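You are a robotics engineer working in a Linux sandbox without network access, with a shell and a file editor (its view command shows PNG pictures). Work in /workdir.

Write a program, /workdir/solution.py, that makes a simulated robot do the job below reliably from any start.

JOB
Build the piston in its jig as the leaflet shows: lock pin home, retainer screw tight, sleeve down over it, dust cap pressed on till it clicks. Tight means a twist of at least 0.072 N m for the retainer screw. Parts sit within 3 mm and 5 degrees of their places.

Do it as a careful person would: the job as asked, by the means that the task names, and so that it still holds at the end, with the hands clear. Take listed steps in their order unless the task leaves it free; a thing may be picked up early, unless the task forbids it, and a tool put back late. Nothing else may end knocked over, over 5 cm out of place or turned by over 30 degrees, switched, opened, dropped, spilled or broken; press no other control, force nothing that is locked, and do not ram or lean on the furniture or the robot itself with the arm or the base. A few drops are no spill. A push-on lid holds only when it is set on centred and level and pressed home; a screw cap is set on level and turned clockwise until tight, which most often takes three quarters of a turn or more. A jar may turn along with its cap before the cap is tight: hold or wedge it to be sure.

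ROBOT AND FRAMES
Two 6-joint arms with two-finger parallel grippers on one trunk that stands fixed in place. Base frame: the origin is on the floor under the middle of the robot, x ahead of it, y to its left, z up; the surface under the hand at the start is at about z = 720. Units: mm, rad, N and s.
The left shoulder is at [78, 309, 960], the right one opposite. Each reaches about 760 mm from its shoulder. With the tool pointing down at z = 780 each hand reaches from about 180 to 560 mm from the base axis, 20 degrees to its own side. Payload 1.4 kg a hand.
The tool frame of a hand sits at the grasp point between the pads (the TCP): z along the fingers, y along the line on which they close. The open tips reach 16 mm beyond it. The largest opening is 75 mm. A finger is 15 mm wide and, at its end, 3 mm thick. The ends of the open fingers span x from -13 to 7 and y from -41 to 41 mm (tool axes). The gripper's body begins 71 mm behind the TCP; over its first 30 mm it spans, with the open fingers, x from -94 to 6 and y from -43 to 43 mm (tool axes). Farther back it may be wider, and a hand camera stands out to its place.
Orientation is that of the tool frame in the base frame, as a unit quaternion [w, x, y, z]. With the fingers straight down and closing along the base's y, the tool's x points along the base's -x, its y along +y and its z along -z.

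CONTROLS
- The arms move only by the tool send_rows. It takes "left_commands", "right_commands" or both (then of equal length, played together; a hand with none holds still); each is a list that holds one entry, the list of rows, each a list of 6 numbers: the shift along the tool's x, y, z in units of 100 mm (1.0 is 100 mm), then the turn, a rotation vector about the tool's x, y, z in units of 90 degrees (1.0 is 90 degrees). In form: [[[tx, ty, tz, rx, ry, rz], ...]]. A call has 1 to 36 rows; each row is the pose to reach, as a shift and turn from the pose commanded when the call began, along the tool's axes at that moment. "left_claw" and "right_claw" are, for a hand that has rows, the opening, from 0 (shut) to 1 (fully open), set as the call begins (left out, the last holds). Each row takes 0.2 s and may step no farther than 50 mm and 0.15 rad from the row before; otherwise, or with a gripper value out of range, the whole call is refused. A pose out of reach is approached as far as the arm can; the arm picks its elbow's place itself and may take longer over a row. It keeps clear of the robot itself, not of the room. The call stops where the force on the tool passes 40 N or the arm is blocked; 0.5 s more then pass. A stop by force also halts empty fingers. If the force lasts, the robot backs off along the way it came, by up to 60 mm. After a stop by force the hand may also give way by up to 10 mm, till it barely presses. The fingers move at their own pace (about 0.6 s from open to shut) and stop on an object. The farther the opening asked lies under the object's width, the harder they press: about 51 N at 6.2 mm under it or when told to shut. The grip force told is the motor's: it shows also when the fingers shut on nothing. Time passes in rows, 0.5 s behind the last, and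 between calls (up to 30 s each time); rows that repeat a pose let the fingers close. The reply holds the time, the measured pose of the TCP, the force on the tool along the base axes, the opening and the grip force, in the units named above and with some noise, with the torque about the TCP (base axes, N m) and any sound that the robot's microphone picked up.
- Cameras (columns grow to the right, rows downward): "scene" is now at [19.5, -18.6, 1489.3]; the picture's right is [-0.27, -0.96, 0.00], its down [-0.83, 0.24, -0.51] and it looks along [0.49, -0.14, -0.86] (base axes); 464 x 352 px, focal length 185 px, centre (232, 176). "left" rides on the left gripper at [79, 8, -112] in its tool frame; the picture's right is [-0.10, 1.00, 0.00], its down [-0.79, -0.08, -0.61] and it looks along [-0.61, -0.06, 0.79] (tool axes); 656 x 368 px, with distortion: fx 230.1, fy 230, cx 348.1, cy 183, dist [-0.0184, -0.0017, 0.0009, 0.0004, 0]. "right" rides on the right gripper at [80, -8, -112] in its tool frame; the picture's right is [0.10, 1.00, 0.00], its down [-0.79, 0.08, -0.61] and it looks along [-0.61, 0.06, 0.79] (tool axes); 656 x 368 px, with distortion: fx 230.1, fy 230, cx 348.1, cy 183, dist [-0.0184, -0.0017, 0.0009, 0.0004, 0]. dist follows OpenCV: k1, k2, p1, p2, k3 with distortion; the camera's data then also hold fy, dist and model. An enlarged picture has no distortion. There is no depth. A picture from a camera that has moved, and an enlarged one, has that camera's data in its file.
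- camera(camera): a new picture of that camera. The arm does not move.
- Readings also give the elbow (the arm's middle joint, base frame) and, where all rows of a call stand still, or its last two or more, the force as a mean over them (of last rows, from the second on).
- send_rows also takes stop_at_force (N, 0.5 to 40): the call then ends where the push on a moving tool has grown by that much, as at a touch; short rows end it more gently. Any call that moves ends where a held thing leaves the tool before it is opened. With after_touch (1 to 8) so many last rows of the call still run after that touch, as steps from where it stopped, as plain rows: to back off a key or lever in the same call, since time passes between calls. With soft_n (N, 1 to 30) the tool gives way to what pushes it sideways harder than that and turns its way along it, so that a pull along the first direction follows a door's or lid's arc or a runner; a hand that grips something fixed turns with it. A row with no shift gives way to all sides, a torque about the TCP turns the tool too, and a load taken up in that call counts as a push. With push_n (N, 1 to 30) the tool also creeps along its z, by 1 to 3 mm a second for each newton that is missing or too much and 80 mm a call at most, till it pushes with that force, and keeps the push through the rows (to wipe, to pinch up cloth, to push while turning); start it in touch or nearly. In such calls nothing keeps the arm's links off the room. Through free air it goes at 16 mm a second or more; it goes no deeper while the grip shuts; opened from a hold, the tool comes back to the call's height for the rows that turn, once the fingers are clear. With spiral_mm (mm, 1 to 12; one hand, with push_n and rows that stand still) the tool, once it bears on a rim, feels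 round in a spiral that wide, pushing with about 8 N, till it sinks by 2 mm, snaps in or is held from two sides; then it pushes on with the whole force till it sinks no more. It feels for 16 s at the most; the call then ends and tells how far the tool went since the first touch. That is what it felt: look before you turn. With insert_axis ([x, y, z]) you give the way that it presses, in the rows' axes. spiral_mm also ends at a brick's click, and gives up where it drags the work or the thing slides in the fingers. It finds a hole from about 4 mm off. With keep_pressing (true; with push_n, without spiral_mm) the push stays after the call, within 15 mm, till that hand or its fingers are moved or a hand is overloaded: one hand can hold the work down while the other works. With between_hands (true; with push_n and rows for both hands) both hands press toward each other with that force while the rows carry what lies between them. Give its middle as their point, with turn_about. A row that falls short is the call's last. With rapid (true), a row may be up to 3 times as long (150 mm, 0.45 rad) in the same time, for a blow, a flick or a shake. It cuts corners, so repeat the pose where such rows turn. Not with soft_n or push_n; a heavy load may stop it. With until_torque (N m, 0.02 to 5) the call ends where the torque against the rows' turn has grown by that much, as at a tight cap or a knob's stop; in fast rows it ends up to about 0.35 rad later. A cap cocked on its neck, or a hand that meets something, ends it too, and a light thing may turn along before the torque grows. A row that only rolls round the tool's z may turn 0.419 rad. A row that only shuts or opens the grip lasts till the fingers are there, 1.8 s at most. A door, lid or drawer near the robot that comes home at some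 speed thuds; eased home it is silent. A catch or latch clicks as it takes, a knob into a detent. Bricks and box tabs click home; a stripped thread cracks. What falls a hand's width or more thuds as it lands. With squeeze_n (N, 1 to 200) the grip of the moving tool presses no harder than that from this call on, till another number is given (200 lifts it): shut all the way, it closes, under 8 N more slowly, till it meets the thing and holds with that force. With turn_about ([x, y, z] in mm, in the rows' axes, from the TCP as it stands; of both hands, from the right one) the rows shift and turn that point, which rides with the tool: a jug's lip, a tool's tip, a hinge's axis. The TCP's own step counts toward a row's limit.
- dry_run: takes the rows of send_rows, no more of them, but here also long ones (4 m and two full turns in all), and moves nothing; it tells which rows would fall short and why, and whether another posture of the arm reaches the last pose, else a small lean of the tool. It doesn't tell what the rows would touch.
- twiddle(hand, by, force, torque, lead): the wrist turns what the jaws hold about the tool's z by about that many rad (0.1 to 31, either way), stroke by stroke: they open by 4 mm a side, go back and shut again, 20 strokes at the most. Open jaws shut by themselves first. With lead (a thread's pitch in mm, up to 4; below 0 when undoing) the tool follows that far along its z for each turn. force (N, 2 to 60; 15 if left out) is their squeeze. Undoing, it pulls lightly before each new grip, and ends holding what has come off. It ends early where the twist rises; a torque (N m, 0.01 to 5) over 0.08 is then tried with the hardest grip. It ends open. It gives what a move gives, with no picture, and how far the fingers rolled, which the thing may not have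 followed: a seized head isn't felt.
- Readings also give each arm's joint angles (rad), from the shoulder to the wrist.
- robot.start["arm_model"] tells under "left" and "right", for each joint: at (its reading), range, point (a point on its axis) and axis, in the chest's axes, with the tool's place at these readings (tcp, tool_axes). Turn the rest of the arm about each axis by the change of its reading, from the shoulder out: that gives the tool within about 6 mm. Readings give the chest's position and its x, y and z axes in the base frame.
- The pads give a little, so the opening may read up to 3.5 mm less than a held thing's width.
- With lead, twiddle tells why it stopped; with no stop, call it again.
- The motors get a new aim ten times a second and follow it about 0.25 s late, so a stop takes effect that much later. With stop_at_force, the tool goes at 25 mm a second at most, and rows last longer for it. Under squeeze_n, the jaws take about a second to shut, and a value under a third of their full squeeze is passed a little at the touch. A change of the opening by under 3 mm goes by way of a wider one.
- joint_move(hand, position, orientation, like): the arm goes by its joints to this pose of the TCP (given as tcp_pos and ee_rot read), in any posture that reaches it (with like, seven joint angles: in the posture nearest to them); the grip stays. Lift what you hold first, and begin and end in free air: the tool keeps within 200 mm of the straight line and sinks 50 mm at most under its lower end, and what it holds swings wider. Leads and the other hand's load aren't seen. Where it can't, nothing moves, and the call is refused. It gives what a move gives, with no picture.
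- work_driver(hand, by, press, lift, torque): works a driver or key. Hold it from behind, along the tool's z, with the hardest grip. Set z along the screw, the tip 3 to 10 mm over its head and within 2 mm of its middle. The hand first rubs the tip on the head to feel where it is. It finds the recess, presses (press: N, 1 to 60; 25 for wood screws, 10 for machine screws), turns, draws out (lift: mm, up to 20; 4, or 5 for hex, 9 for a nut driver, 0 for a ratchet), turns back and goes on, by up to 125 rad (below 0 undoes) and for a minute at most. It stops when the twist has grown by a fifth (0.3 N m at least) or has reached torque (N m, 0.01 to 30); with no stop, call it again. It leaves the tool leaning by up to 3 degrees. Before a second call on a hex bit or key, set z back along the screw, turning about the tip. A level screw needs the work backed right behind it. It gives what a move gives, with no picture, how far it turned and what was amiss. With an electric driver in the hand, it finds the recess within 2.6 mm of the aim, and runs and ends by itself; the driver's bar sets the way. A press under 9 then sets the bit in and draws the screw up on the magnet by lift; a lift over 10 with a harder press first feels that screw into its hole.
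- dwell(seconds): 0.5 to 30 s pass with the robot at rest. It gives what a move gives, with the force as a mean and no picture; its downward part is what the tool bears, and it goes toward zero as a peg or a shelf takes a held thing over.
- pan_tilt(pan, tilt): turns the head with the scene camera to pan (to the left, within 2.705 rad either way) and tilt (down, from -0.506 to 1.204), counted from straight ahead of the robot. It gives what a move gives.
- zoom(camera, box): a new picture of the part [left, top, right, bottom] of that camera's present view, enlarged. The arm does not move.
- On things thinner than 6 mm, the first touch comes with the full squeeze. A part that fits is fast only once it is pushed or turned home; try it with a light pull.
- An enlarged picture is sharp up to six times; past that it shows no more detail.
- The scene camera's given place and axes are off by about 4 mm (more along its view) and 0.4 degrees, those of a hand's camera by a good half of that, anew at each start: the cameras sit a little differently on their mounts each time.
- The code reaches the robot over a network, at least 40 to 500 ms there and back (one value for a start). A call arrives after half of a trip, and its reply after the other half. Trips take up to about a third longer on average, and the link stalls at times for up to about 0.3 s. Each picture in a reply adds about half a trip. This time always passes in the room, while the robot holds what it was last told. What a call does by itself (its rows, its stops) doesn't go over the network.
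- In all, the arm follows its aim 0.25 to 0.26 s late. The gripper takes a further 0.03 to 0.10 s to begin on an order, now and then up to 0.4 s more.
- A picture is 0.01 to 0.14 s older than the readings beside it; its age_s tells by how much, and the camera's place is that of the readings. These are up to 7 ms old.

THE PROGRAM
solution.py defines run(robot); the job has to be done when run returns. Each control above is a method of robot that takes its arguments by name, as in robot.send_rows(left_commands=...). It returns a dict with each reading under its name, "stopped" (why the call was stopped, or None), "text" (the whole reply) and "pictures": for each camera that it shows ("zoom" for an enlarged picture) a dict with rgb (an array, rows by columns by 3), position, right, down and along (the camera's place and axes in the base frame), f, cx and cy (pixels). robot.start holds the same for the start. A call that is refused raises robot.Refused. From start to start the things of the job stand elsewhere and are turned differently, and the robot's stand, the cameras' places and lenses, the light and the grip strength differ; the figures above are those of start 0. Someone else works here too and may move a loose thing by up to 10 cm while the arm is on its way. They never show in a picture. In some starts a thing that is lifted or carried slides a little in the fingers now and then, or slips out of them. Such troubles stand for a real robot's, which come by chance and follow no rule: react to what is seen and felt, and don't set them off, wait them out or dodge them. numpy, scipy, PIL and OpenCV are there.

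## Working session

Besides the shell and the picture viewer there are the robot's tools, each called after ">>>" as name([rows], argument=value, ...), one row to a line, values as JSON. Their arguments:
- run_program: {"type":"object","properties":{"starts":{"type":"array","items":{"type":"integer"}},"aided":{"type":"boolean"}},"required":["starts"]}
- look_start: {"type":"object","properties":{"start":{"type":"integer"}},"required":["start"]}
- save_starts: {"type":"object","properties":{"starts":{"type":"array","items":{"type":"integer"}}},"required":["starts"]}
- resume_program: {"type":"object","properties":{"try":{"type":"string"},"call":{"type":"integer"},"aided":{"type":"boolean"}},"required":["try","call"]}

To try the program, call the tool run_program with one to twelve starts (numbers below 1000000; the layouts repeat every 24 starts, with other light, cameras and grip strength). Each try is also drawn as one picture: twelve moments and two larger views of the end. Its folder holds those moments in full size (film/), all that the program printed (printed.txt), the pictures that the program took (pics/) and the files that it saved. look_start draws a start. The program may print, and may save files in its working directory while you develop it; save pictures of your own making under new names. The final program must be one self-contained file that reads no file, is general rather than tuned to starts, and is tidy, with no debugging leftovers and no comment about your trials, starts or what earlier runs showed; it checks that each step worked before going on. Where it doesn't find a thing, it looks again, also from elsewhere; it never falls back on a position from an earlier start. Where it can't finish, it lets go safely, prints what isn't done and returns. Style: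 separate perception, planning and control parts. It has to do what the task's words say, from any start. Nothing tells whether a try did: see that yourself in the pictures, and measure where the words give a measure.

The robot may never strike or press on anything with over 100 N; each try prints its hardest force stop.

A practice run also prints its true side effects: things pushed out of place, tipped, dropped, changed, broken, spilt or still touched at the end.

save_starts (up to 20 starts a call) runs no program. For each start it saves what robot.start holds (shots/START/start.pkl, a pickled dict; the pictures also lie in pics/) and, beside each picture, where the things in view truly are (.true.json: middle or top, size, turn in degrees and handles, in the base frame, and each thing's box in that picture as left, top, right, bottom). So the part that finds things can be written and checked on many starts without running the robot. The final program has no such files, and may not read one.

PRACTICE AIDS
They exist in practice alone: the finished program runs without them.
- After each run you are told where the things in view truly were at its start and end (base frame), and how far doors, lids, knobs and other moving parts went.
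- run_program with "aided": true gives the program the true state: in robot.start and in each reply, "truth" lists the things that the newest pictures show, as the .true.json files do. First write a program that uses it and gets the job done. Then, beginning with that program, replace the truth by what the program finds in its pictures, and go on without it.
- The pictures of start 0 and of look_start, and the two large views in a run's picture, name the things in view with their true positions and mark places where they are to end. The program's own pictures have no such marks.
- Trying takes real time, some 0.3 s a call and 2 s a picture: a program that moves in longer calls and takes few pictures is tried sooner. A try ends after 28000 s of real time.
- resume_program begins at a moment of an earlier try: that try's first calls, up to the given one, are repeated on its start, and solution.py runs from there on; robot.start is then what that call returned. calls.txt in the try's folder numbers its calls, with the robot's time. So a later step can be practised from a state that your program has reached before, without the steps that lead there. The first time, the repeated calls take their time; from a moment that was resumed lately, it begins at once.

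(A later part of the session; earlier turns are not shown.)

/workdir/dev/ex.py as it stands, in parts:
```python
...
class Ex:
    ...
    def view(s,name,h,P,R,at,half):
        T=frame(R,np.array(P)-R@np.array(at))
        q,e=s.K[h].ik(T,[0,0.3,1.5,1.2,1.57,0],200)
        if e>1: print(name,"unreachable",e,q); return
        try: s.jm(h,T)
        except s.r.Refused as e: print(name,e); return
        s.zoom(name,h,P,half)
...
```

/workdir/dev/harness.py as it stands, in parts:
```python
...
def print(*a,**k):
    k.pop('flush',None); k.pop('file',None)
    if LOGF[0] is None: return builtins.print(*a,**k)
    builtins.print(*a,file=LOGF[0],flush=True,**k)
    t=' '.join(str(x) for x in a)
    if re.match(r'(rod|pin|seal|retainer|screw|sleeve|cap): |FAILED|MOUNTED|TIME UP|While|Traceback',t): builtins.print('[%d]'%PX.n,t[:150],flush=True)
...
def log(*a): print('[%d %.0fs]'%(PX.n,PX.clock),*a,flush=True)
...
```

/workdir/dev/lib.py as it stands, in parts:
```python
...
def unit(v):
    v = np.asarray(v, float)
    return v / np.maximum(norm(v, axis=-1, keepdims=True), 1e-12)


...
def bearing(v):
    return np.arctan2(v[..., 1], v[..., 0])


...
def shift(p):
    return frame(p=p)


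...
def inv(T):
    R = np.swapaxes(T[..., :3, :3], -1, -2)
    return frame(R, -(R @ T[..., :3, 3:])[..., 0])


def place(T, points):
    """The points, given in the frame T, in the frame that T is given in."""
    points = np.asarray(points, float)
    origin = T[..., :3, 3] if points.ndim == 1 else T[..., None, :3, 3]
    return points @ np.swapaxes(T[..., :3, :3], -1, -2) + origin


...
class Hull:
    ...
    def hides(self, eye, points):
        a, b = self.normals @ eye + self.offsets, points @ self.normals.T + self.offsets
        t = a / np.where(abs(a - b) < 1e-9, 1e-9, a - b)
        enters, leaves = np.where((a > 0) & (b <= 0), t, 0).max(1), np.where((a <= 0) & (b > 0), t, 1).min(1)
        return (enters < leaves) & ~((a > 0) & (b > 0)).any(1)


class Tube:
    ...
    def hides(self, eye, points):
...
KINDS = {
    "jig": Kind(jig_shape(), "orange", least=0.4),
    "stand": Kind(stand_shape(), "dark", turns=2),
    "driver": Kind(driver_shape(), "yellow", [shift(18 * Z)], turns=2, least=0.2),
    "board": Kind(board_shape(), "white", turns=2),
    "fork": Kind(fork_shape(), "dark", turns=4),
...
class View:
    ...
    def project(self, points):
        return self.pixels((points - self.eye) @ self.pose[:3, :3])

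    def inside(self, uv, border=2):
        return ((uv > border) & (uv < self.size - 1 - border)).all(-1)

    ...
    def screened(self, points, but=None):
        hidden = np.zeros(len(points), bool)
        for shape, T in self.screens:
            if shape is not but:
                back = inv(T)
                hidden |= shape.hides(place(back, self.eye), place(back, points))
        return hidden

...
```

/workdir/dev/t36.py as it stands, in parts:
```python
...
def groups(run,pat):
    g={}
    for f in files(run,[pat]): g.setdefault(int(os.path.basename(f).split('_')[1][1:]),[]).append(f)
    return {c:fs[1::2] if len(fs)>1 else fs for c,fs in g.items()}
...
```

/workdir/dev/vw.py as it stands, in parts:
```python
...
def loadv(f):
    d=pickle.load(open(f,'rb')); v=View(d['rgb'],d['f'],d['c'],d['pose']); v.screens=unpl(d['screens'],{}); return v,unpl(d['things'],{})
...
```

View /tmp/a.png

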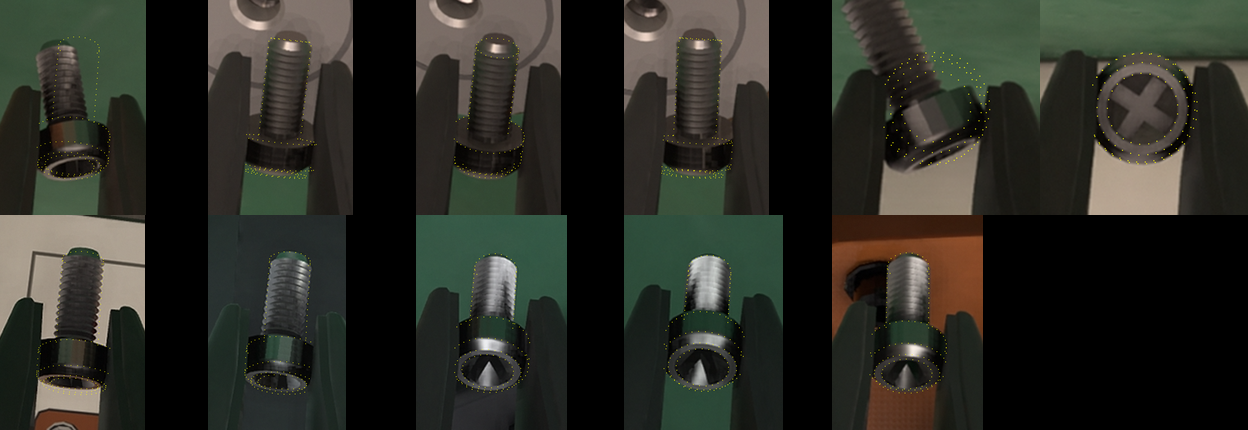

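```bash
cd /workdir/dev; cat > t45.py <<'EOF'
from t36 import *
def ribbed(view, T, radius=2.3, low=-10.4, high=-0.8, pitch=0.8, lines=(-0.8, -0.4, 0, 0.4, 0.8)):
    facing = bearing(place(inv(T), view.eye)) + np.array(lines)
    z = np.arange(low, high, pitch / 6)
    points = place(T, (radius * np.c_[np.cos(facing), np.sin(facing), 0 * facing][:, None] + np.outer(z, Z)).reshape(-1, 3))
    uv = view.project(points)
    sh=KINDS['screw'].shape
    seen = (view.inside(uv) & ~view.screened(points, sh) & ~sh.hulls[1].hides(place(inv(T), view.eye), place(inv(T), points))).reshape(len(facing), -1)
    level = cv2.remap(np.log(np.float32(view.rgb.mean(2))+25), np.float32(uv).reshape(len(facing), -1, 2), None, cv2.INTER_LINEAR, None, cv2.BORDER_REPLICATE)
    wave = np.hanning(21) * np.exp(2j * np.pi * np.arange(21) / 6) / 5
    W=np.lib.stride_tricks.sliding_window_view
    win=W(level, 21, 1); win=win-(win@np.hanning(21))[...,None]/10
    amp = abs(win @ wave); rms=np.sqrt(2*(win**2@np.hanning(21))/10)
    ok = W(seen, 21, 1)[...,4:-4].all(-1)
    return amp[ok],rms[ok]
if __name__=='__main__':
  for run in ['030_start27','030_start29','030_start32','031_start48','031_start49','031_start52','031_start55','031_start57','031_start58']:
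    for c,fs in list(groups(run,'*_me_screw_*').items())[:4]:
        out=[]
        for f in fs:
            v,th=loadv(f); T=th[-1][1]; a,r=ribbed(v,T)
            side=np.cross(T[:3,2],unit(v.eye-T[:3,3])); b=[ribbed(v,shift(s*unit(side))@T) for s in(-5,5)]
            g=lambda a,r: '%3d %.3f %.2f'%(len(a),np.median(a),np.mean(a**2/(r**2+.012**2))) if len(a) else '  -'
            out.append(g(a,r)+' ('+' '.join(g(*x)[4:] for x in b)+')')
        print(run[-2:],c,' | '.join(out))
EOF
python3 t45.py
```

```text
27 307 258 0.021 0.16 (0.011 0.03 0.005 0.04) | 216 0.049 0.36 (0.004 0.16 0.003 0.02)
27 321 258 0.020 0.17 (0.011 0.05 0.008 0.03) | 185 0.074 0.58 (0.003 0.04 0.015 0.05)
27 328 123 0.018 0.09 (0.008 0.02 0.014 0.03) |  34 0.061 0.15 (0.005 0.03 0.012 0.05)
29 306 247 0.011 0.04 (0.011 0.05 0.022 0.06) | 188 0.072 0.54 (0.009 0.09 0.012 0.11)
29 313 244 0.012 0.04 (0.013 0.04 0.012 0.03) | 199 0.117 0.55 (0.005 0.07 0.008 0.06)
29 318 246 0.014 0.04 (0.008 0.04 0.010 0.02) | 197 0.087 0.48 (0.005 0.06 0.007 0.05)
29 327  68 0.005 0.02 (0.009 0.03 0.021 0.03) |  28 0.048 0.10 (0.114 0.14 0.006 0.07)
32 372 258 0.020 0.10 (0.006 0.03 0.011 0.02) | 211 0.094 0.49 (0.005 0.05 0.009 0.04)
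32 380 258 0.023 0.12 (0.011 0.03 0.008 0.03) | 205 0.101 0.52 (0.007 0.10 0.007 0.10)
32 385 258 0.017 0.14 (0.008 0.03 0.012 0.04) | 214 0.092 0.52 (0.004 0.05 0.005 0.08)
32 390 260 0.022 0.12 (0.011 0.03 0.012 0.02) | 223 0.082 0.50 (0.004 0.09 0.005 0.10)
48 685 260 0.039 0.19 (0.005 0.05 0.024 0.15) | 191 0.010 0.11 (0.014 0.18 0.067 0.32)
48 692 260 0.041 0.20 (0.018 0.05 0.020 0.13) | 237 0.052 0.14 (0.035 0.11 0.074 0.30)
48 702 260 0.046 0.19 (0.025 0.05 0.043 0.19) | 260 0.007 0.12 (0.006 0.09 0.007 0.10)
48 709 260 0.043 0.20 (0.013 0.05 0.042 0.15) | 260 0.005 0.09 (0.005 0.06 0.006 0.09)
49 322 260 0.042 0.37 (0.010 0.09 0.003 0.05) | 118 0.082 0.52 (0.005 0.09 0.007 0.05)
49 329 260 0.077 0.49 (0.034 0.07 0.035 0.07) | 139 0.104 0.50 (0.008 0.06 0.032 0.07)
49 335 260 0.085 0.47 (0.026 0.06 0.034 0.07) | 141 0.089 0.49 (0.011 0.09 0.038 0.08)
49 343 125 0.111 0.36 (0.064 0.12 0.094 0.11) |  10 0.052 0.19 (0.019 0.09 0.008 0.07)
52 335 260 0.069 0.37 (0.002 0.04 0.021 0.11) | 162 0.081 0.54 (0.003 0.05 0.041 0.07)
52 347 260 0.073 0.38 (0.013 0.08 0.039 0.08) | 154 0.094 0.58 (0.011 0.08 0.035 0.13)
52 352 260 0.076 0.37 (0.020 0.11 0.034 0.08) | 154 0.078 0.45 (0.007 0.06 0.020 0.11)
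52 359 130 0.099 0.30 (0.066 0.08 0.044 0.08) |  20 0.079 0.13 (0.004 0.07 0.021 0.07)
55 387 258 0.038 0.11 (0.010 0.06 0.012 0.08) | 218 0.146 0.55 (0.006 0.10 0.005 0.10)
55 398 258 0.026 0.13 (0.016 0.08 0.016 0.08) | 219 0.117 0.42 (0.009 0.10 0.010 0.07)
55 403 258 0.031 0.14 (0.016 0.08 0.020 0.10) | 219 0.135 0.47 (0.008 0.09 0.010 0.07)
55 410 113 0.024 0.14 (0.026 0.09 0.018 0.11) |  64 0.110 0.25 (0.023 0.08 0.004 0.04)
57 549 249 0.046 0.25 (0.009 0.06 0.007 0.06) | 184 0.084 0.45 (0.014 0.13 0.015 0.14)
57 557 252 0.043 0.22 (0.017 0.08 0.012 0.06) | 158 0.094 0.45 (0.010 0.06 0.008 0.10)
57 562 254 0.041 0.21 (0.014 0.08 0.011 0.08) | 152 0.113 0.49 (0.010 0.06 0.010 0.12)
57 569 113 0.044 0.14 (0.021 0.07 0.017 0.11) |   4 0.076 0.16 (0.080 0.06 0.003 0.03)
58 501 260 0.043 0.27 (0.007 0.06 0.007 0.05) | 201 0.082 0.44 (0.003 0.04 0.004 0.05)
58 507 260 0.041 0.28 (0.017 0.05 0.018 0.05) | 176 0.116 0.53 (0.027 0.08 0.025 0.09)
58 514 130 0.040 0.19 (0.017 0.07 0.025 0.04) |  39 0.090 0.14 (0.033 0.14 0.004 0.05)
```

```bash
cd /workdir; wc -l src/*.py; cat src/32_eyes.py
```

```text
    26 src/00_head.py
   109 src/10_geometry.py
   134 src/20_shapes.py
   184 src/21_things.py
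    77 src/22_kinematics.py
   236 src/23_parts.py
   102 src/24_arm_model.py
   264 src/30_vision.py
   128 src/31_find.py
   317 src/32_eyes.py
   153 src/40_planner.py
   226 src/41_grasps.py
   275 src/50_arm.py
   120 src/60_cell.py
   120 src/61_handling.py
   177 src/62_fitting.py
   101 src/70_job.py
  2749 total
class Eyes:
    """Takes the pictures and turns them into views of the bench."""

    def __init__(self, robot, bench, arms):
        self.robot, self.bench, self.arms = robot, bench, arms
        self.head, self.first_view, self.first_poses = None, None, {}
        self.refuted, self.last_seen = [], {}

    def screens(self):
        """All that can stand in a camera's way."""
        hands = [(hand_shape(round(arm.width)), arm.tool) for arm in self.arms]
        loads = [(self.bench.shapes[arm.load], arm.tool @ arm.grip) for arm in self.arms if arm.load]
        return self.bench.things() + hands + loads

    def zoom(self, camera, box):
        return self.robot.zoom(camera=camera, box=[int(round(b)) for b in box])["pictures"]["zoom"]

    def face_bench(self, pan):
        self.robot.pan_tilt(pan=pan, tilt=1.0)
        picture = self.robot.camera(camera="scene")["pictures"]["scene"]
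        self.head = View(picture["rgb"], picture["f"], (picture["cx"], picture["cy"]), camera_pose(picture))

    def overview(self, columns=3):
        """The bench as the head sees it, put together from enlarged pictures."""
        uv = self.head.project(np.array([[x, y, TABLE] for x in AREA[:, 0] for y in AREA[:, 1]]))
        top, bottom = self.head.project(np.array([[700, 0, TABLE + 170], [AREA[0, 0], 0, TABLE]]))[:, 1]
        width = int(np.ceil(0.88 * np.ptp(uv[:, 0]) / columns / 29)) * 29
        height = width * 22 // 29
        rows = int(np.ceil((bottom - top) / height - 0.25))
        left, top = int(uv[:, 0].mean() - columns * width / 2), int(min(top, (top + bottom - rows * height) / 2 + 4))
        tiles = [[self.zoom("scene", [u, v, u + width, v + height]) for u in left + width * np.arange(columns)]
                 for v in top + height * np.arange(rows)]
        first = tiles[0][0]
        rgb = np.vstack([np.hstack([tile["rgb"] for tile in row]) for row in tiles])
        return View(rgb, first["f"], (first["cx"], first["cy"]), self.head.pose)

    def survey(self):
        """Looks for all things with the head's camera."""
        view, bench = self.overview(), self.bench
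        leaflet = find_leaflet(view)
        bench.poses.clear()
        if leaflet:
            bench.add("leaflet", *leaflet)
        for name in KINDS:
            self.pick_out(view, name)
        bench.turn_board()
        self.first_view, self.first_poses = view, dict(bench.poses)

    def survey_again(self):
        """Looks whether the loose things are still in their places, and finds those that are not; gives the view."""
        view, bench = self.overview(), self.bench
        for name in [name for name in ("board", *PARTS) if name in bench.poses and name not in bench.mounted]:
            kind, T, view.screens = KINDS[name], bench.poses[name], self.screens()
            view.dull[:] = 0
            fit = settle_on(view, kind, T[None], 6, height=3)
            if fit and fit.seen > 0.7 and fit.score < kind.least + 0.08:
                del bench.poses[name]
                self.pick_out(view, name)
                bench.poses.setdefault(name, T)
        bench.turn_board()
        return view

    def mark_known(self, view, name):
        """Marks what is known to be something else than the thing; a part may lie on the board."""
        view.screens = self.screens()
        beneath = self.bench.shapes["board"] if name in PARTS else None
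        view.dull = grown(view.silhouette([thing for thing in view.screens if thing[0] is not beneath]), 2)

    def mark_unchanged(self, view, name):
        """Marks what an overview has in common with the first one, or what has moved but is known."""
        shapes, poses, view.screens = self.bench.shapes, self.bench.poses, self.screens()
        changed = differences(view, self.first_view)
        if name in self.first_poses:
            changed |= view.silhouette([(shapes[name], self.first_poses[name])])
        parts = view.silhouette([(shapes[other], poses[other]) for other in PARTS if other in poses])
        view.dull = 1 - grown(changed, 2) | grown(parts, 2)

    def pick_out(self, view, name):
        """Looks in a view for a thing that lies as it is laid out."""
        kind = KINDS[name]
        self.mark_known(view, name)
        fits = find(view, kind, kind.rests, [kind.colour], 0.58 if kind.radius > 20 else 1)
        if fits and fits[0].score > kind.least:
            self.bench.poses[name] = fits[0].pose

    def likely_poses(self, view, name):
        """Where in a view a lost part may lie, the likeliest first; where a closer look has shown none comes last."""
        kind, ranked = KINDS[name], []
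        for fit in find(view, kind, kind.fallen, dict.fromkeys([kind.colour, "metal"])):
            middle = place(fit.pose, kind.middle)
            refuted = any(other == name and norm(middle - point) < 15 for other, point in self.refuted)
            score = fit.score * (1 - 0.7 * view.dull[view.silhouette([(kind.shape, fit.pose)]) > 0].mean())
            if score > 0.5 * kind.least:
                ranked.append((score + 0.1 * (norm(middle - self.last_seen.get(name, 0)) < 130) - 0.25 * refuted, fit.pose))
        return [T for _, T in sorted(ranked, key=lambda item: -item[0])]

    def forget(self, name, refuted=False):
        """Notes that a thing has to be looked for; refuted says that it is not where it was believed to be."""
        if name in self.bench.poses:
            if refuted:
                self.refuted.append((name, self.bench.middle(name)))
            else:
                self.last_seen[name] = self.bench.middle(name)
            del self.bench.poses[name]

    def look(self, arm, centre, radius):
        """An enlarged view of a ball from a hand's camera."""
        pose, lens = arm.camera, arm.lens
        local = place(inv(pose), centre)
        if local[2] < 0.3 * norm(local):
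            raise Trouble(f"the {arm.side} camera does not face what it should see")
        middle = np.array([lens["cx"], lens["cy"]]) + lens["f"] * local[:2] / local[2]
        half = lens["size"] * np.clip(lens["f"] * radius * norm(local) / local[2] ** 2 / lens["size"][1], 1 / 12, 0.5)
        middle = np.clip(middle, half, lens["size"] - half)
        picture = self.zoom(arm.side, np.r_[middle - half, middle + half])
        arm.read_camera(picture)
        view = View(picture["rgb"], picture["f"], (picture["cx"], picture["cy"]), arm.camera)
        view.screens = self.screens()
        return view

    def fit_mount(self, arm):
        """Finds where the camera sits on the hand from its picture of the open fingers."""
        fingers, mount = hand_shape(round(arm.width)), arm.model.mount
        view = self.look(arm, place(arm.tool, [0, 0, 4]), 36)
        view.pose, view.screens = mount, []
        fits = [Fit([view], fingers, T, belief(T, 2, 0.004, mount[:3, 3])) for T in slide(view, fingers, HERE[None], 7)]
        if fits and fits[0].edges > 0.3:
            arm.model.mount = inv(fits[0].pose) @ mount
        return bool(fits) and fits[0].edges > 0.3

    def sight_jig(self, arm, reach):
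        """Teaches the arm's model with one picture of the jig, which may show up to reach mm off its place."""
        shape, jig = self.bench.shapes["jig"], self.bench.poses["jig"]
        view = self.look(arm, place(jig, 35 * Z), 72 + reach)
        turned = shift(jig[:3, 3]) @ spin(view.pose[:3, 2], np.array([0, -1, 1]) * reach * 0.1 * DEG) @ frame(jig[:3, :3])
        fits = [Fit([view], shape, T, belief(T, 15, 0.1), WIDE)
                for T in slide(view, shape, turned, reach)[:2]]
        fit = best_fit(fits)
        if fit is None or fit.edges < 0.42:
            return False
        arm.model.learn(arm.posture, jig @ inv(fit.pose) @ view.pose, jig, fit.information)
        return True

    def register(self, arm, view):
        """Sets a view, and the arm that took it, true on the jig."""
        shape, jig = self.bench.shapes["jig"], self.bench.poses["jig"]
        turn = adjoint(frame(jig[:3, :3].T))
        prior = np.linalg.inv(turn @ arm.model.doubt(arm.posture, jig[:3, 3], 3) @ turn.T)
        fits = [Fit([view], shape, jig, prior)]
        if fits[0].edges < 0.55:
            fits += [Fit([view], shape, T, prior, anchor=jig) for T in slide(view, shape, jig[None], 14)]
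        fit = max(fits, key=lambda f: f.edges)
        if fit.edges < 0.35:
            raise Trouble(f"the {arm.side} camera does not make out the jig")
        view.pose = jig @ inv(fit.pose) @ view.pose
        arm.model.set_true(arm.posture, view.pose @ inv(arm.model.mount))
        view.screens = self.screens()
        return fit

    def examine(self, arm, name, fallen=False):
        """Finds a loose thing anew in a hand's picture, near where it is believed to lie; a fallen one may lie any way."""
        kind, T, middle = KINDS[name], self.bench.poses[name], self.bench.middle(name)
        reach = 25 if fallen else 12
        arm.model.trim = np.zeros(6)
        view = self.look(arm, middle, kind.radius + reach)
        turns = np.arange(-21, 22, 3) * DEG if len(kind.headings(T)) > 1 else np.zeros(1)
        fits = [] if fallen else [settle_on(view, kind, swung(T, middle, turns), reach, height=4)]
        if fallen or len(turns) > 1 and not (fits[0] and fits[0].score > 0.55):
            fits += [settle_on(view, kind, kind.lying(rest, middle, kind.headings(rest)), reach, height=4)
                     for rest in (kind.fallen if fallen else kind.rests)]
        fits = [fit for fit in fits if fit and fit.score > 0.28]
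        if fallen:
            best = self.likeliest_fall(view, name, fits, tumbled(view, kind, middle, reach))
        else:
            best = max(fits, key=lambda fit: fit.score + 0.04 * (fit is fits[0]), default=None)
        if best:
            self.take_in(arm, name, best)
        return best

    def likeliest_fall(self, view, name, laid, tilted):
        """Of the fits to a fallen thing, the one that explains the most of the picture and is borne by something."""
        kind, best, most = KINDS[name], None, 0
        longest = max([kind.radius] + [fit.extent for fit in laid + tilted])
        for fit in laid + tilted:
            share = accounts_for(view, kind, fit.pose, self.bench.middle(name))
            height, apart = self.bench.gaps(name, fit.pose)
            afloat = height if height < 5 else min(height, apart)
            merit = 0.6 * fit.score + 0.4 * fit.extent / longest + 0.5 * share - 0.035 * np.clip(abs(afloat) - 4, 0, 8)
            if fit in tilted:
                merit -= 0.05 if apart < 6 else 0.14
                fit.anchor = shift(-afloat * Z) @ fit.pose
            if merit > most and fit.score > 0.28 and fit.extent / kind.radius + 3 * share > 3.5:
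                best, most = fit, merit
        return best

    def refine(self, arm, name):
        """A last look at a loose thing from close by; it counts only if it nearly bears out what is believed."""
        kind, T, middle = KINDS[name], self.bench.poses[name], self.bench.middle(name)
        view = self.look(arm, middle, kind.radius + 5)
        prior = belief(T, 1.5, 0.015, kind.middle)
        starts = [T, *slide(view, kind.shape, T[None], 4, True)]
        fit = best_fit(Fit([view], kind.shape, start, prior, WIDE, T) for start in starts)
        if fit.score > 0.28 and fit.seen > 0.4 and norm(place(fit.pose, kind.middle) - middle) < 5:
            self.take_in(arm, name, fit)
        return fit

    def take_in(self, arm, name, fit):
        """Notes where a hand has seen a thing. Its height is known, so a small error in that is the arm's."""
        middle = KINDS[name].middle
        sunk = shift(np.clip(place(fit.anchor, middle) - place(fit.pose, middle), -4, 4) * Z)
        arm.model.set_true(arm.posture, sunk @ arm.tool)
        self.bench.poses[name] = sunk @ fit.pose

    def fit_load(self, arm, views, shifts, turns):
        """Fits what a hand holds; it may have slid, or turned about the line between the pads."""
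        shape, T = self.bench.shapes[arm.load], arm.tool @ arm.grip
        pinch = place(inv(arm.grip), 9 * Z)
        views = [view for view in views if view.outline(shape, T)[4].sum() >= 20] or views[:1]

        def best(some, starts, bonus):
            """The fit from the first start is kept unless another is better by the bonus."""
            fits = [Fit(some, shape, start, belief(start, shifts, turns, pinch, arm.tool), WIDE) for start in starts]
            turned = np.array([angle_between(fit.pose[:3, 2], T[:3, 2]) for fit in fits])
            index = np.argmax(merits(fits) - 0.25 * turned + bonus * (np.arange(len(fits)) == 0))
            return fits[index], fits[index].pose if index else starts[0]

        fit, _ = best(views, [T], 0)
        if len(views) > 1 and fit.worst > 0.45:
            return fit
        pivots = arm.tool @ shift(9 * Z) @ spin(Y, np.arange(-36, 37, 3) * DEG) @ shift(-9 * Z) @ arm.grip
        fit, start = best(views[:1], [T, *slide(views[0], shape, pivots, 8)[:4]], 0.03 * len(views))
        if len(views) > 1:
            depths = np.outer([0, -2, 2, -4, 4, -6, 6], unit(start[:3, 3] - views[0].eye))
            fit, start = best(views, shift(depths) @ start, 0.06)
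        return fit

    def check_grip(self, arm):
        """Measures how a part sits in the hand."""
        kind = KINDS[arm.load]
        view = self.look(arm, place(arm.tool @ arm.grip, kind.middle), kind.radius + 6)
        fit = self.fit_load(arm, [view], np.array([2.5, 0.7, 2.5]), np.array([0.04, 0.08, 0.04]))
        if fit.edges > 0.3:
            arm.grip = inv(arm.tool) @ fit.pose
        return fit.edges > 0.3

    def set_true(self, arm, toward=None):
        """Sets an arm true on a picture of the jig, which reaches out toward a point; gives whether that worked."""
        jig = place(self.bench.poses["jig"], 35 * Z)
        toward = jig if toward is None else toward
        try:
            self.register(arm, self.look(arm, (jig + toward) / 2, 60 + norm(jig - toward) / 2))
        except Trouble:
            return False
        return True

    def views_of(self, arms, point, radius):
        """Views of a ball near the jig from the hands that can be set true on the jig."""
        views = [self.look(arm, point, radius) for arm in arms if self.set_true(arm, point)]
        if not views:
            raise Trouble("no camera makes out the jig")
        for view in views:
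            view.screens = self.screens()
        return views

    def follow_stack(self, name, views):
        """Refines the place of the stack, which has some play in the jig, on one of its parts."""
        if name != "jig":
            shape, T = self.bench.shapes[name], self.bench.poses[name]
            starts = [T] + [start for view in views for start in slide(view, shape, T[None], 5, True)]
            fits = [Fit(views, shape, start, belief(T, np.array([1.5, 1.5, 0.3]), 0.005)) for start in starts]
            fit = max(fits, key=lambda f: f.edges + 0.03 * (f is fits[0]))
            if fit.edges > 0.4 and fit.seen > 0.15:
                self.bench.shift_stack((fit.pose - T)[:3, 3] * [1, 1, 0])
                for view in views:
                    view.screens = self.screens()
            return fit

    def inspect(self, arms, part):
        """Measures a part that is believed to be at or near its seat; forgets its place if it is not there."""
        kind = KINDS[part.name]
        views = self.views_of(arms, place(self.bench.poses[part.name], part.shown), min(kind.radius, 35) + 10)
        self.follow_stack(part.on, views)
        return self.fit_at_seat(part, views)

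    def fit_at_seat(self, part, views):
        """Tells apart whether a part is home, stands before its seat or, if it is small, has toppled there."""
        kind, T, seat = KINDS[part.name], self.bench.poses[part.name], self.bench.seat(part)
        home = seat @ spin(Z, bearing((inv(seat) @ T)[:3, 0]))
        starts = np.array([T, home, part.before(home, part.short)])
        starts = [*starts, *(start for view in views for start in slide(view, kind.shape, starts, 8)[:2])]
        for upset in kind.upsets if kind.radius < 10 else []:
            toppled = shift((seat[2, 3] - TABLE) * Z) @ kind.lying(upset, seat[:3, 3], kind.headings(upset))
            starts += [start for view in views for start in slide(view, kind.shape, toppled, 18, True)[:3]]
        fits = [Fit(views, kind.shape, start, belief(start, 1.5, 0.04), WIDE) for start in starts]
        leans = np.array([angle_between(fit.pose[:3, 2], seat[:3, 2]) for fit in fits])
        fit = fits[np.argmax(merits(fits) - 0.5 * np.minimum(leans, 0.1))]
        if fit.score > 0.22:
            self.bench.poses[part.name] = fit.pose
        else:
            del self.bench.poses[part.name]
        return fit

    def gauge_stack(self, arms):
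        """Gives where the screw's seat is now."""
        self.follow_stack("retainer", self.views_of(arms, self.bench.seat(PARTS["screw"])[:3, 3], 30))
        return shift(self.bench.seat(PARTS["screw"])[:3, 3])

    def measure(self, arm, observers, part):
        """Measures where a held part is, and the thing that it goes onto, from two sides."""
        T, kind = arm.tool @ arm.grip, KINDS[part.name]
        size = min(kind.radius, 45)
        views = self.views_of([arm, *observers], place(T, part.tip + unit(kind.middle - part.tip) * 0.5 * size), size + 16)
        self.follow_stack(part.on, views)
        fit = self.fit_load(arm, views, 1.5, 0.04)
        if fit.edges < 0.3:
            raise Trouble(f"the {part.name} is not to be seen in the hand")
        arm.grip = inv(arm.tool) @ fit.pose
```

```bash
cd /workdir; cat src/30_vision.py; cat dev/t45.py
```

```text
# ======================================================================================================
# Perception
# ======================================================================================================

# colour: typical RGB, spread of the hue, spread of the brightness (both on a log scale)
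COLOURS = {
    "mat": ((51, 83, 63), 0.09, 0.8),
    "orange": ((135, 72, 40), 0.2, 0.6),
    "blue": ((52, 60, 78), 0.12, 0.7),
    "red": ((145, 25, 30), 0.3, 0.7),
    "brown": ((72, 48, 30), 0.15, 0.6),
    "yellow": ((165, 125, 12), 0.3, 0.7),
    "white": ((165, 163, 160), 0.1, 0.3),
    "grey": ((120, 121, 121), 0.1, 0.45),
    "dark": ((44, 46, 46), 0.1, 0.5),
}
WAYS = 12
CHANNEL = {name: WAYS + i for i, name in enumerate([*COLOURS, "metal"])}


def log_colour(rgb):
    level = np.log(np.asarray(rgb, np.float32) + 25)
    brightness = level.mean(-1, keepdims=True)
    return brightness, level - brightness


def likeness(rgb, colour):
    """How much each pixel looks like that colour, from 0 to 1."""
    if colour == "metal":
        return 1 - likeness(rgb, "mat") - np.minimum(likeness(rgb, "red"), 1 - likeness(rgb, "mat"))
    typical, hue_spread, spread = COLOURS[colour]
    (brightness, hue), (level, shade) = log_colour(rgb), log_colour(typical)
    return np.exp(-0.5 * (((hue - shade) ** 2).sum(-1) / hue_spread ** 2 + ((brightness - level)[..., 0] / spread) ** 2))


class View:
    """An undistorted picture and the pose of its camera (x right, y down, z ahead).

    screens are the things that may stand in the way, and dull marks the pixels that are of no interest to a search.
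    """

    def __init__(self, rgb, focal, centre, pose):
        self.rgb, self.focal, self.centre, self.pose = rgb, focal, np.array(centre) - 0.5, pose
        self.size = np.array(rgb.shape[1::-1])
        brightness, hue = log_colour(cv2.GaussianBlur(rgb.astype(np.float32), (0, 0), 0.9))
        self.image = np.ascontiguousarray(brightness + 2 * hue)
        self.screens, self.dull = [], np.zeros(rgb.shape[:2], np.uint8)
        self.maps = {}

    @property
    def eye(self):
        return self.pose[:3, 3]

    def pixels(self, local):
        return self.centre + self.focal * local[..., :2] / np.maximum(local[..., 2:], 1)

    def project(self, points):
        return self.pixels((points - self.eye) @ self.pose[:3, :3])

    def inside(self, uv, border=2):
        return ((uv > border) & (uv < self.size - 1 - border)).all(-1)

    def depth(self, points):
        return (points - self.eye) @ self.pose[:3, 2]

    def ray(self, uv):
        flat = (np.asarray(uv, float) - self.centre) / self.focal
        return unit(flat @ self.pose[:3, :2].T + self.pose[:3, 2])

    def at_height(self, uv, z):
        ray = self.ray(uv)
        return self.eye + ray * (z - self.eye[2]) / np.minimum(ray[..., 2:], -0.02)

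    def around(self, point, radius):
        """The part of the picture that shows a ball; None if it is out of sight."""
        uv, half = self.project(point), radius * self.focal / max(self.depth(point), radius)
        low, high = np.maximum(uv - half, 0).astype(int), np.minimum(uv + half, self.size).astype(int)
        if self.depth(point) < 30 or (high - low).min() < 16:
            return None
        window = np.s_[low[1]:high[1], low[0]:high[0]]
        part = View(self.rgb[window], self.focal, self.centre + 0.5 - low, self.pose)
        part.dull = self.dull[window]
        part.screens = [(shape, T) for shape, T in self.screens if part.silhouette([(shape, T)], 4).any()]
        return part

    def screened(self, points, but=None):
        hidden = np.zeros(len(points), bool)
        for shape, T in self.screens:
            if shape is not but:
                back = inv(T)
                hidden |= shape.hides(place(back, self.eye), place(back, points))
        return hidden

    def silhouette(self, things, scale=1):
        mask = np.zeros(np.round(self.size[::-1] / scale).astype(int), np.uint8)
        for shape, T in things:
            for hull in shape.hulls:
                corners = place(T, hull.corners)
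                if self.depth(corners).min() > 5:
                    outline = np.clip(self.project(corners) / scale, -9999, 9999).round().astype(np.int32)
                    cv2.fillConvexPoly(mask, cv2.convexHull(outline), 1)
        return mask

    def outline(self, shape, T):
        """The edge points of a shape that face the camera: point, pixel, normal, weight, and whether in sight."""
        M = inv(self.pose) @ T
        eye = inv(M)[:3, 3]
        rows = shape.edges(eye)
        local = place(M, rows[:, :3])
        uv = self.pixels(local)
        run = self.pixels(local + 0.1 * rows[:, 3:6] @ M[:3, :3].T) - uv
        keep = (rows[:, 6] > 0) & (local[:, 2] > 20) & (norm(run, axis=1) * local[:, 2] / self.focal > 0.02)
        keep &= ~shape.hides(eye, rows[:, :3])
        points, uv = rows[keep, :3], uv[keep]
        in_sight = self.inside(uv) & ~self.screened(place(T, points), shape)
        return points, uv, unit(run[keep, ::-1]) * [-1, 1], rows[keep, 6], in_sight

    def spots(self, shape, T):
        """The pixels and colours of the coloured surfaces that are in sight."""
        points = place(T, shape.spots)
        uv = self.project(points)
        keep = ~shape.hides(place(inv(T), self.eye), shape.spots) & self.inside(uv) & ~self.screened(points, shape)
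        return uv[keep], np.array(shape.spot_colours, str)[keep]

    def seek(self, uv, normals, reach):
        """For each pixel: how far along its normal the likeliest edge lies, and how strong it is."""
        steps = np.arange(-np.ceil(reach) - 2, np.ceil(reach) + 2.1, 0.5)
        profile = 0
        for aside in (-1.5, 0, 1.5):
            at = (uv + aside * normals[:, ::-1] * [1, -1])[:, None] + steps[:, None] * normals[:, None]
            profile += cv2.remap(self.image, at.astype(np.float32), None, cv2.INTER_LINEAR, None, cv2.BORDER_REPLICATE)
        slope = norm(profile[:, 2:] - profile[:, :-2], axis=2) / 3
        before, middle, after, steps = slope[:, :-2], slope[:, 1:-1], slope[:, 2:], steps[2:-2]
        merit = np.sqrt(np.minimum(middle, 0.25)) * np.exp(-(steps / reach) ** 2) * (middle >= after) * (middle > before)
        best = np.arange(len(uv)), merit.argmax(1)
        a, b, c = before[best], middle[best], after[best]
        between_steps = np.clip(0.5 * (a - c) / np.minimum(a - 2 * b + c, -1e-9), -0.5, 0.5)
        return steps[best[1]] + 0.5 * between_steps, b * (merit[best] > 0)

    def evidence(self, scale):
        """Coarse maps, one for edges of each direction and one for each colour."""
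        if scale not in self.maps:
            size = tuple(np.round(self.size / scale).astype(int))
            image, rgb, dull = (cv2.resize(a, size, interpolation=cv2.INTER_AREA) for a in (self.image, self.rgb, self.dull))
            gx, gy = cv2.Sobel(image, -1, 1, 0) / 8, cv2.Sobel(image, -1, 0, 1) / 8
            xx, yy, xy = (gx * gx).sum(2), (gy * gy).sum(2), (gx * gy).sum(2)
            maps = []
            for a in np.arange(WAYS) * np.pi / WAYS:
                across = np.maximum(np.cos(a) ** 2 * xx + np.sin(a) ** 2 * yy + np.sin(2 * a) * xy, 0)
                clean = np.maximum(np.sqrt(across) - np.sqrt(np.maximum(xx + yy - across, 0)), 0)
                maps.append(cv2.dilate(np.float32(clean / (clean + 0.04)), np.ones((2, 2), np.uint8)))
            self.maps[scale] = np.float32((maps + [likeness(rgb, colour) for colour in CHANNEL]) * (1 - 0.8 * dull))
        return self.maps[scale]


def grown(mask, pixels):
    return cv2.dilate(np.uint8(mask), np.ones((2 * pixels + 1,) * 2))


def slide(view, shape, poses, reach, level=False):
    """Slides each pose across the picture by up to reach mm to where it matches best; the best come first.

    With level, a pose keeps its height.
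    """
    middle = shape.skin.mean(0)
    density = view.focal / max(np.median(view.depth(place(poses, middle))), 30)
    scale = int(np.clip(round(density * shape.gap * 0.8), 1, 8))
    span = int(np.ceil(min(reach * density / scale, 60)))
    pad = 2 * span + 1
    maps = np.pad(view.evidence(scale), ((0, 0), (pad, pad), (pad, pad)), constant_values=0.15)
    windows = np.lib.stride_tricks.sliding_window_view(maps, (pad, pad), (1, 2))
    found = []
    for T in poses:
        _, uv, normals, weights, in_sight = view.outline(shape, T)
        spots, colours = view.spots(shape, T)
        if in_sight.sum() < 10:
            continue
        unseen = weights[~in_sight].sum() / weights.sum()
        some = np.flatnonzero(in_sight)[::1 + in_sight.sum() // 160]
        channels = np.r_[np.round(bearing(normals[some]) * WAYS / np.pi) % WAYS, [CHANNEL[c] for c in colours]]
        shares = np.r_[weights[some] / weights[some].sum(), np.full(len(spots), 0.35 / max(len(spots), 1))]
        cells = np.round((np.vstack([uv[some], spots]) + 0.5) / scale).astype(int) + span + 1
        scores = np.tensordot(shares.astype(np.float32), windows[channels.astype(int), cells[:, 1], cells[:, 0]], 1)
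        centre = place(T, middle)
        pixel = view.project(centre) + (np.array(np.unravel_index(scores.argmax(), scores.shape)[::-1]) - span) * scale
        goal = view.at_height(pixel, centre[2]) if level else view.eye + view.ray(pixel) * norm(centre - view.eye)
        found.append((scores.max() * (1 - 0.4 * unseen), shift(goal - centre) @ T))
    return [T for _, T in sorted(found, key=lambda item: -item[0])]


def belief(T, shifts, turns, middle=(0, 0, 0), axes=HERE):
    """What is known of a pose, as the information on its twist, from its spreads along and about the given axes."""
    to_axes = adjoint(frame(axes[:3, :3].T @ T[:3, :3]) @ shift(-np.asarray(middle)))
    return to_axes.T @ np.diag(np.r_[shifts * np.ones(3), turns * np.ones(3)] ** -2.0) @ to_axes


NEAR, WIDE = (8, 6, 4, 3, 2.5, 2), (14, 11, 8, 6, 4, 3, 2.5, 2)


class Fit:
    """A shape drawn onto the edges of one or more views: its pose, how well it matches, and how sure that is."""

    def __init__(self, views, shape, T, prior, reaches=NEAR, anchor=None):
        self.anchor = T if anchor is None else anchor
        self.information = np.zeros((6, 6))
        for reach in reaches:
            matches = [m for m in (self.match(view, shape, T, reach) for view in views) if m]
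            for _ in range(2):
                terms = [self.normal_equations(T, reach, *m) for m in matches]
                self.information = sum((t[0] for t in terms), np.zeros((6, 6)))
                pull = sum(t[1] for t in terms) - prior @ untwist(inv(self.anchor) @ T)
                T = T @ twist(np.linalg.solve(self.information + prior, pull))
        self.pose = T
        verdicts = np.array([self.judge(view, shape, T) for view in views])
        (self.edges, self.colour, self.seen, self.extent), self.worst = verdicts.mean(0), verdicts[:, 0].min()
        self.score = self.edges * (0.4 + 0.6 * self.colour) * (0.6 + 0.4 * self.seen)

    @staticmethod
    def match(view, shape, T, reach):
        points, uv, normals, weights, ok = view.outline(shape, T)
        if ok.sum() >= 5:
            offsets, strength = view.seek(uv[ok], normals[ok], reach)
            weights = weights[ok] * strength / (strength + 0.04)
            return view, points[ok], uv[ok] + offsets[:, None] * normals[ok], normals[ok], weights

    @staticmethod
    def normal_equations(T, reach, view, points, pixels, normals, weights):
        M = inv(view.pose) @ T
        local = place(M, points)
        miss = ((pixels - view.pixels(local)) * normals).sum(1)
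        lever = np.c_[normals, -(normals * local[:, :2]).sum(1) / local[:, 2]] * view.focal / local[:, 2:] @ M[:3, :3]
        J = np.c_[lever, np.cross(points, lever)]
        weights = 0.25 * weights / (1 + (miss / (0.35 * reach)) ** 2) ** 2
        return J.T @ (J * weights[:, None]), J.T @ (weights * miss)

    @staticmethod
    def judge(view, shape, T):
        """The shares of edges that are there, of colours that are right, and of the outline that is in sight.

        Last comes the length (mm) of the edges found, less a part of those missed; edges that show as one count once.
        """
        _, uv, normals, weights, ok = view.outline(shape, T)
        if ok.sum() < 10:
            return 0, 0, 0, 0
        uv, normals, density = uv[ok], normals[ok], view.focal / max(view.depth(T[:3, 3]), 30)
        offsets, strength = view.seek(uv, normals, 2.5)
        found = strength / (strength + 0.02) * np.exp(-0.5 * (offsets / np.clip(0.2 * density, 0.7, 1.5)) ** 2)
        apart = uv[:, None] - uv
        crowd = np.exp(-((apart * normals[:, None]).sum(2) / 2.5) ** 2 - np.pi * (apart ** 2).sum(2) / (2 * shape.gap * density) ** 2)
        extent = 2 * shape.gap * np.sum((found - 0.3 * np.minimum(weights[ok], 1)) / crowd.sum(1))
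        spots, colours = view.spots(shape, T)
        rgb = view.rgb[tuple(spots.round().astype(int).T[::-1])]
        right = [np.minimum(1, 2 * likeness(rgb[colours == c], c)).sum() for c in set(colours)]
        return np.average(found, weights=weights[ok]), (sum(right) + 0.5) / (len(spots) + 1), weights[ok].sum() / weights.sum(), extent


def best_fit(fits):
    return max(fits, key=lambda fit: fit.score, default=None)


def merits(fits):
    """For rival fits of one thing: a pose that hides most of its edges must not win by that."""
    scores, extents = np.array([(fit.score, fit.extent) for fit in fits]).T
    return scores + 0.2 * extents / max(extents.max(), 1)
from t36 import *
def ribbed(view, T, radius=2.3, low=-10.4, high=-0.8, pitch=0.8, lines=(-0.8, -0.4, 0, 0.4, 0.8)):
    facing = bearing(place(inv(T), view.eye)) + np.array(lines)
    z = np.arange(low, high, pitch / 6)
    points = place(T, (radius * np.c_[np.cos(facing), np.sin(facing), 0 * facing][:, None] + np.outer(z, Z)).reshape(-1, 3))
    uv = view.project(points)
    sh=KINDS['screw'].shape
    seen = (view.inside(uv) & ~view.screened(points, sh) & ~sh.hulls[1].hides(place(inv(T), view.eye), place(inv(T), points))).reshape(len(facing), -1)
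    level = cv2.remap(np.log(np.float32(view.rgb.mean(2))+25), np.float32(uv).reshape(len(facing), -1, 2), None, cv2.INTER_LINEAR, None, cv2.BORDER_REPLICATE)
    wave = np.hanning(21) * np.exp(2j * np.pi * np.arange(21) / 6) / 5
    W=np.lib.stride_tricks.sliding_window_view
    win=W(level, 21, 1); win=win-(win@np.hanning(21))[...,None]/10
    amp = abs(win @ wave); rms=np.sqrt(2*(win**2@np.hanning(21))/10)
    ok = W(seen, 21, 1)[...,4:-4].all(-1)
    return amp[ok],rms[ok]
if __name__=='__main__':
  for run in ['030_start27','030_start29','030_start32','031_start48','031_start49','031_start52','031_start55','031_start57','031_start58']:
    for c,fs in list(groups(run,'*_me_screw_*').items())[:4]:
        out=[]
        for f in fs:
            v,th=loadv(f); T=th[-1][1]; a,r=ribbed(v,T)
            side=np.cross(T[:3,2],unit(v.eye-T[:3,3])); b=[ribbed(v,shift(s*unit(side))@T) for s in(-5,5)]
            g=lambda a,r: '%3d %.3f %.2f'%(len(a),np.median(a),np.mean(a**2/(r**2+.012**2))) if len(a) else '  -'
            out.append(g(a,r)+' ('+' '.join(g(*x)[4:] for x in b)+')')
        print(run[-2:],c,' | '.join(out))
```

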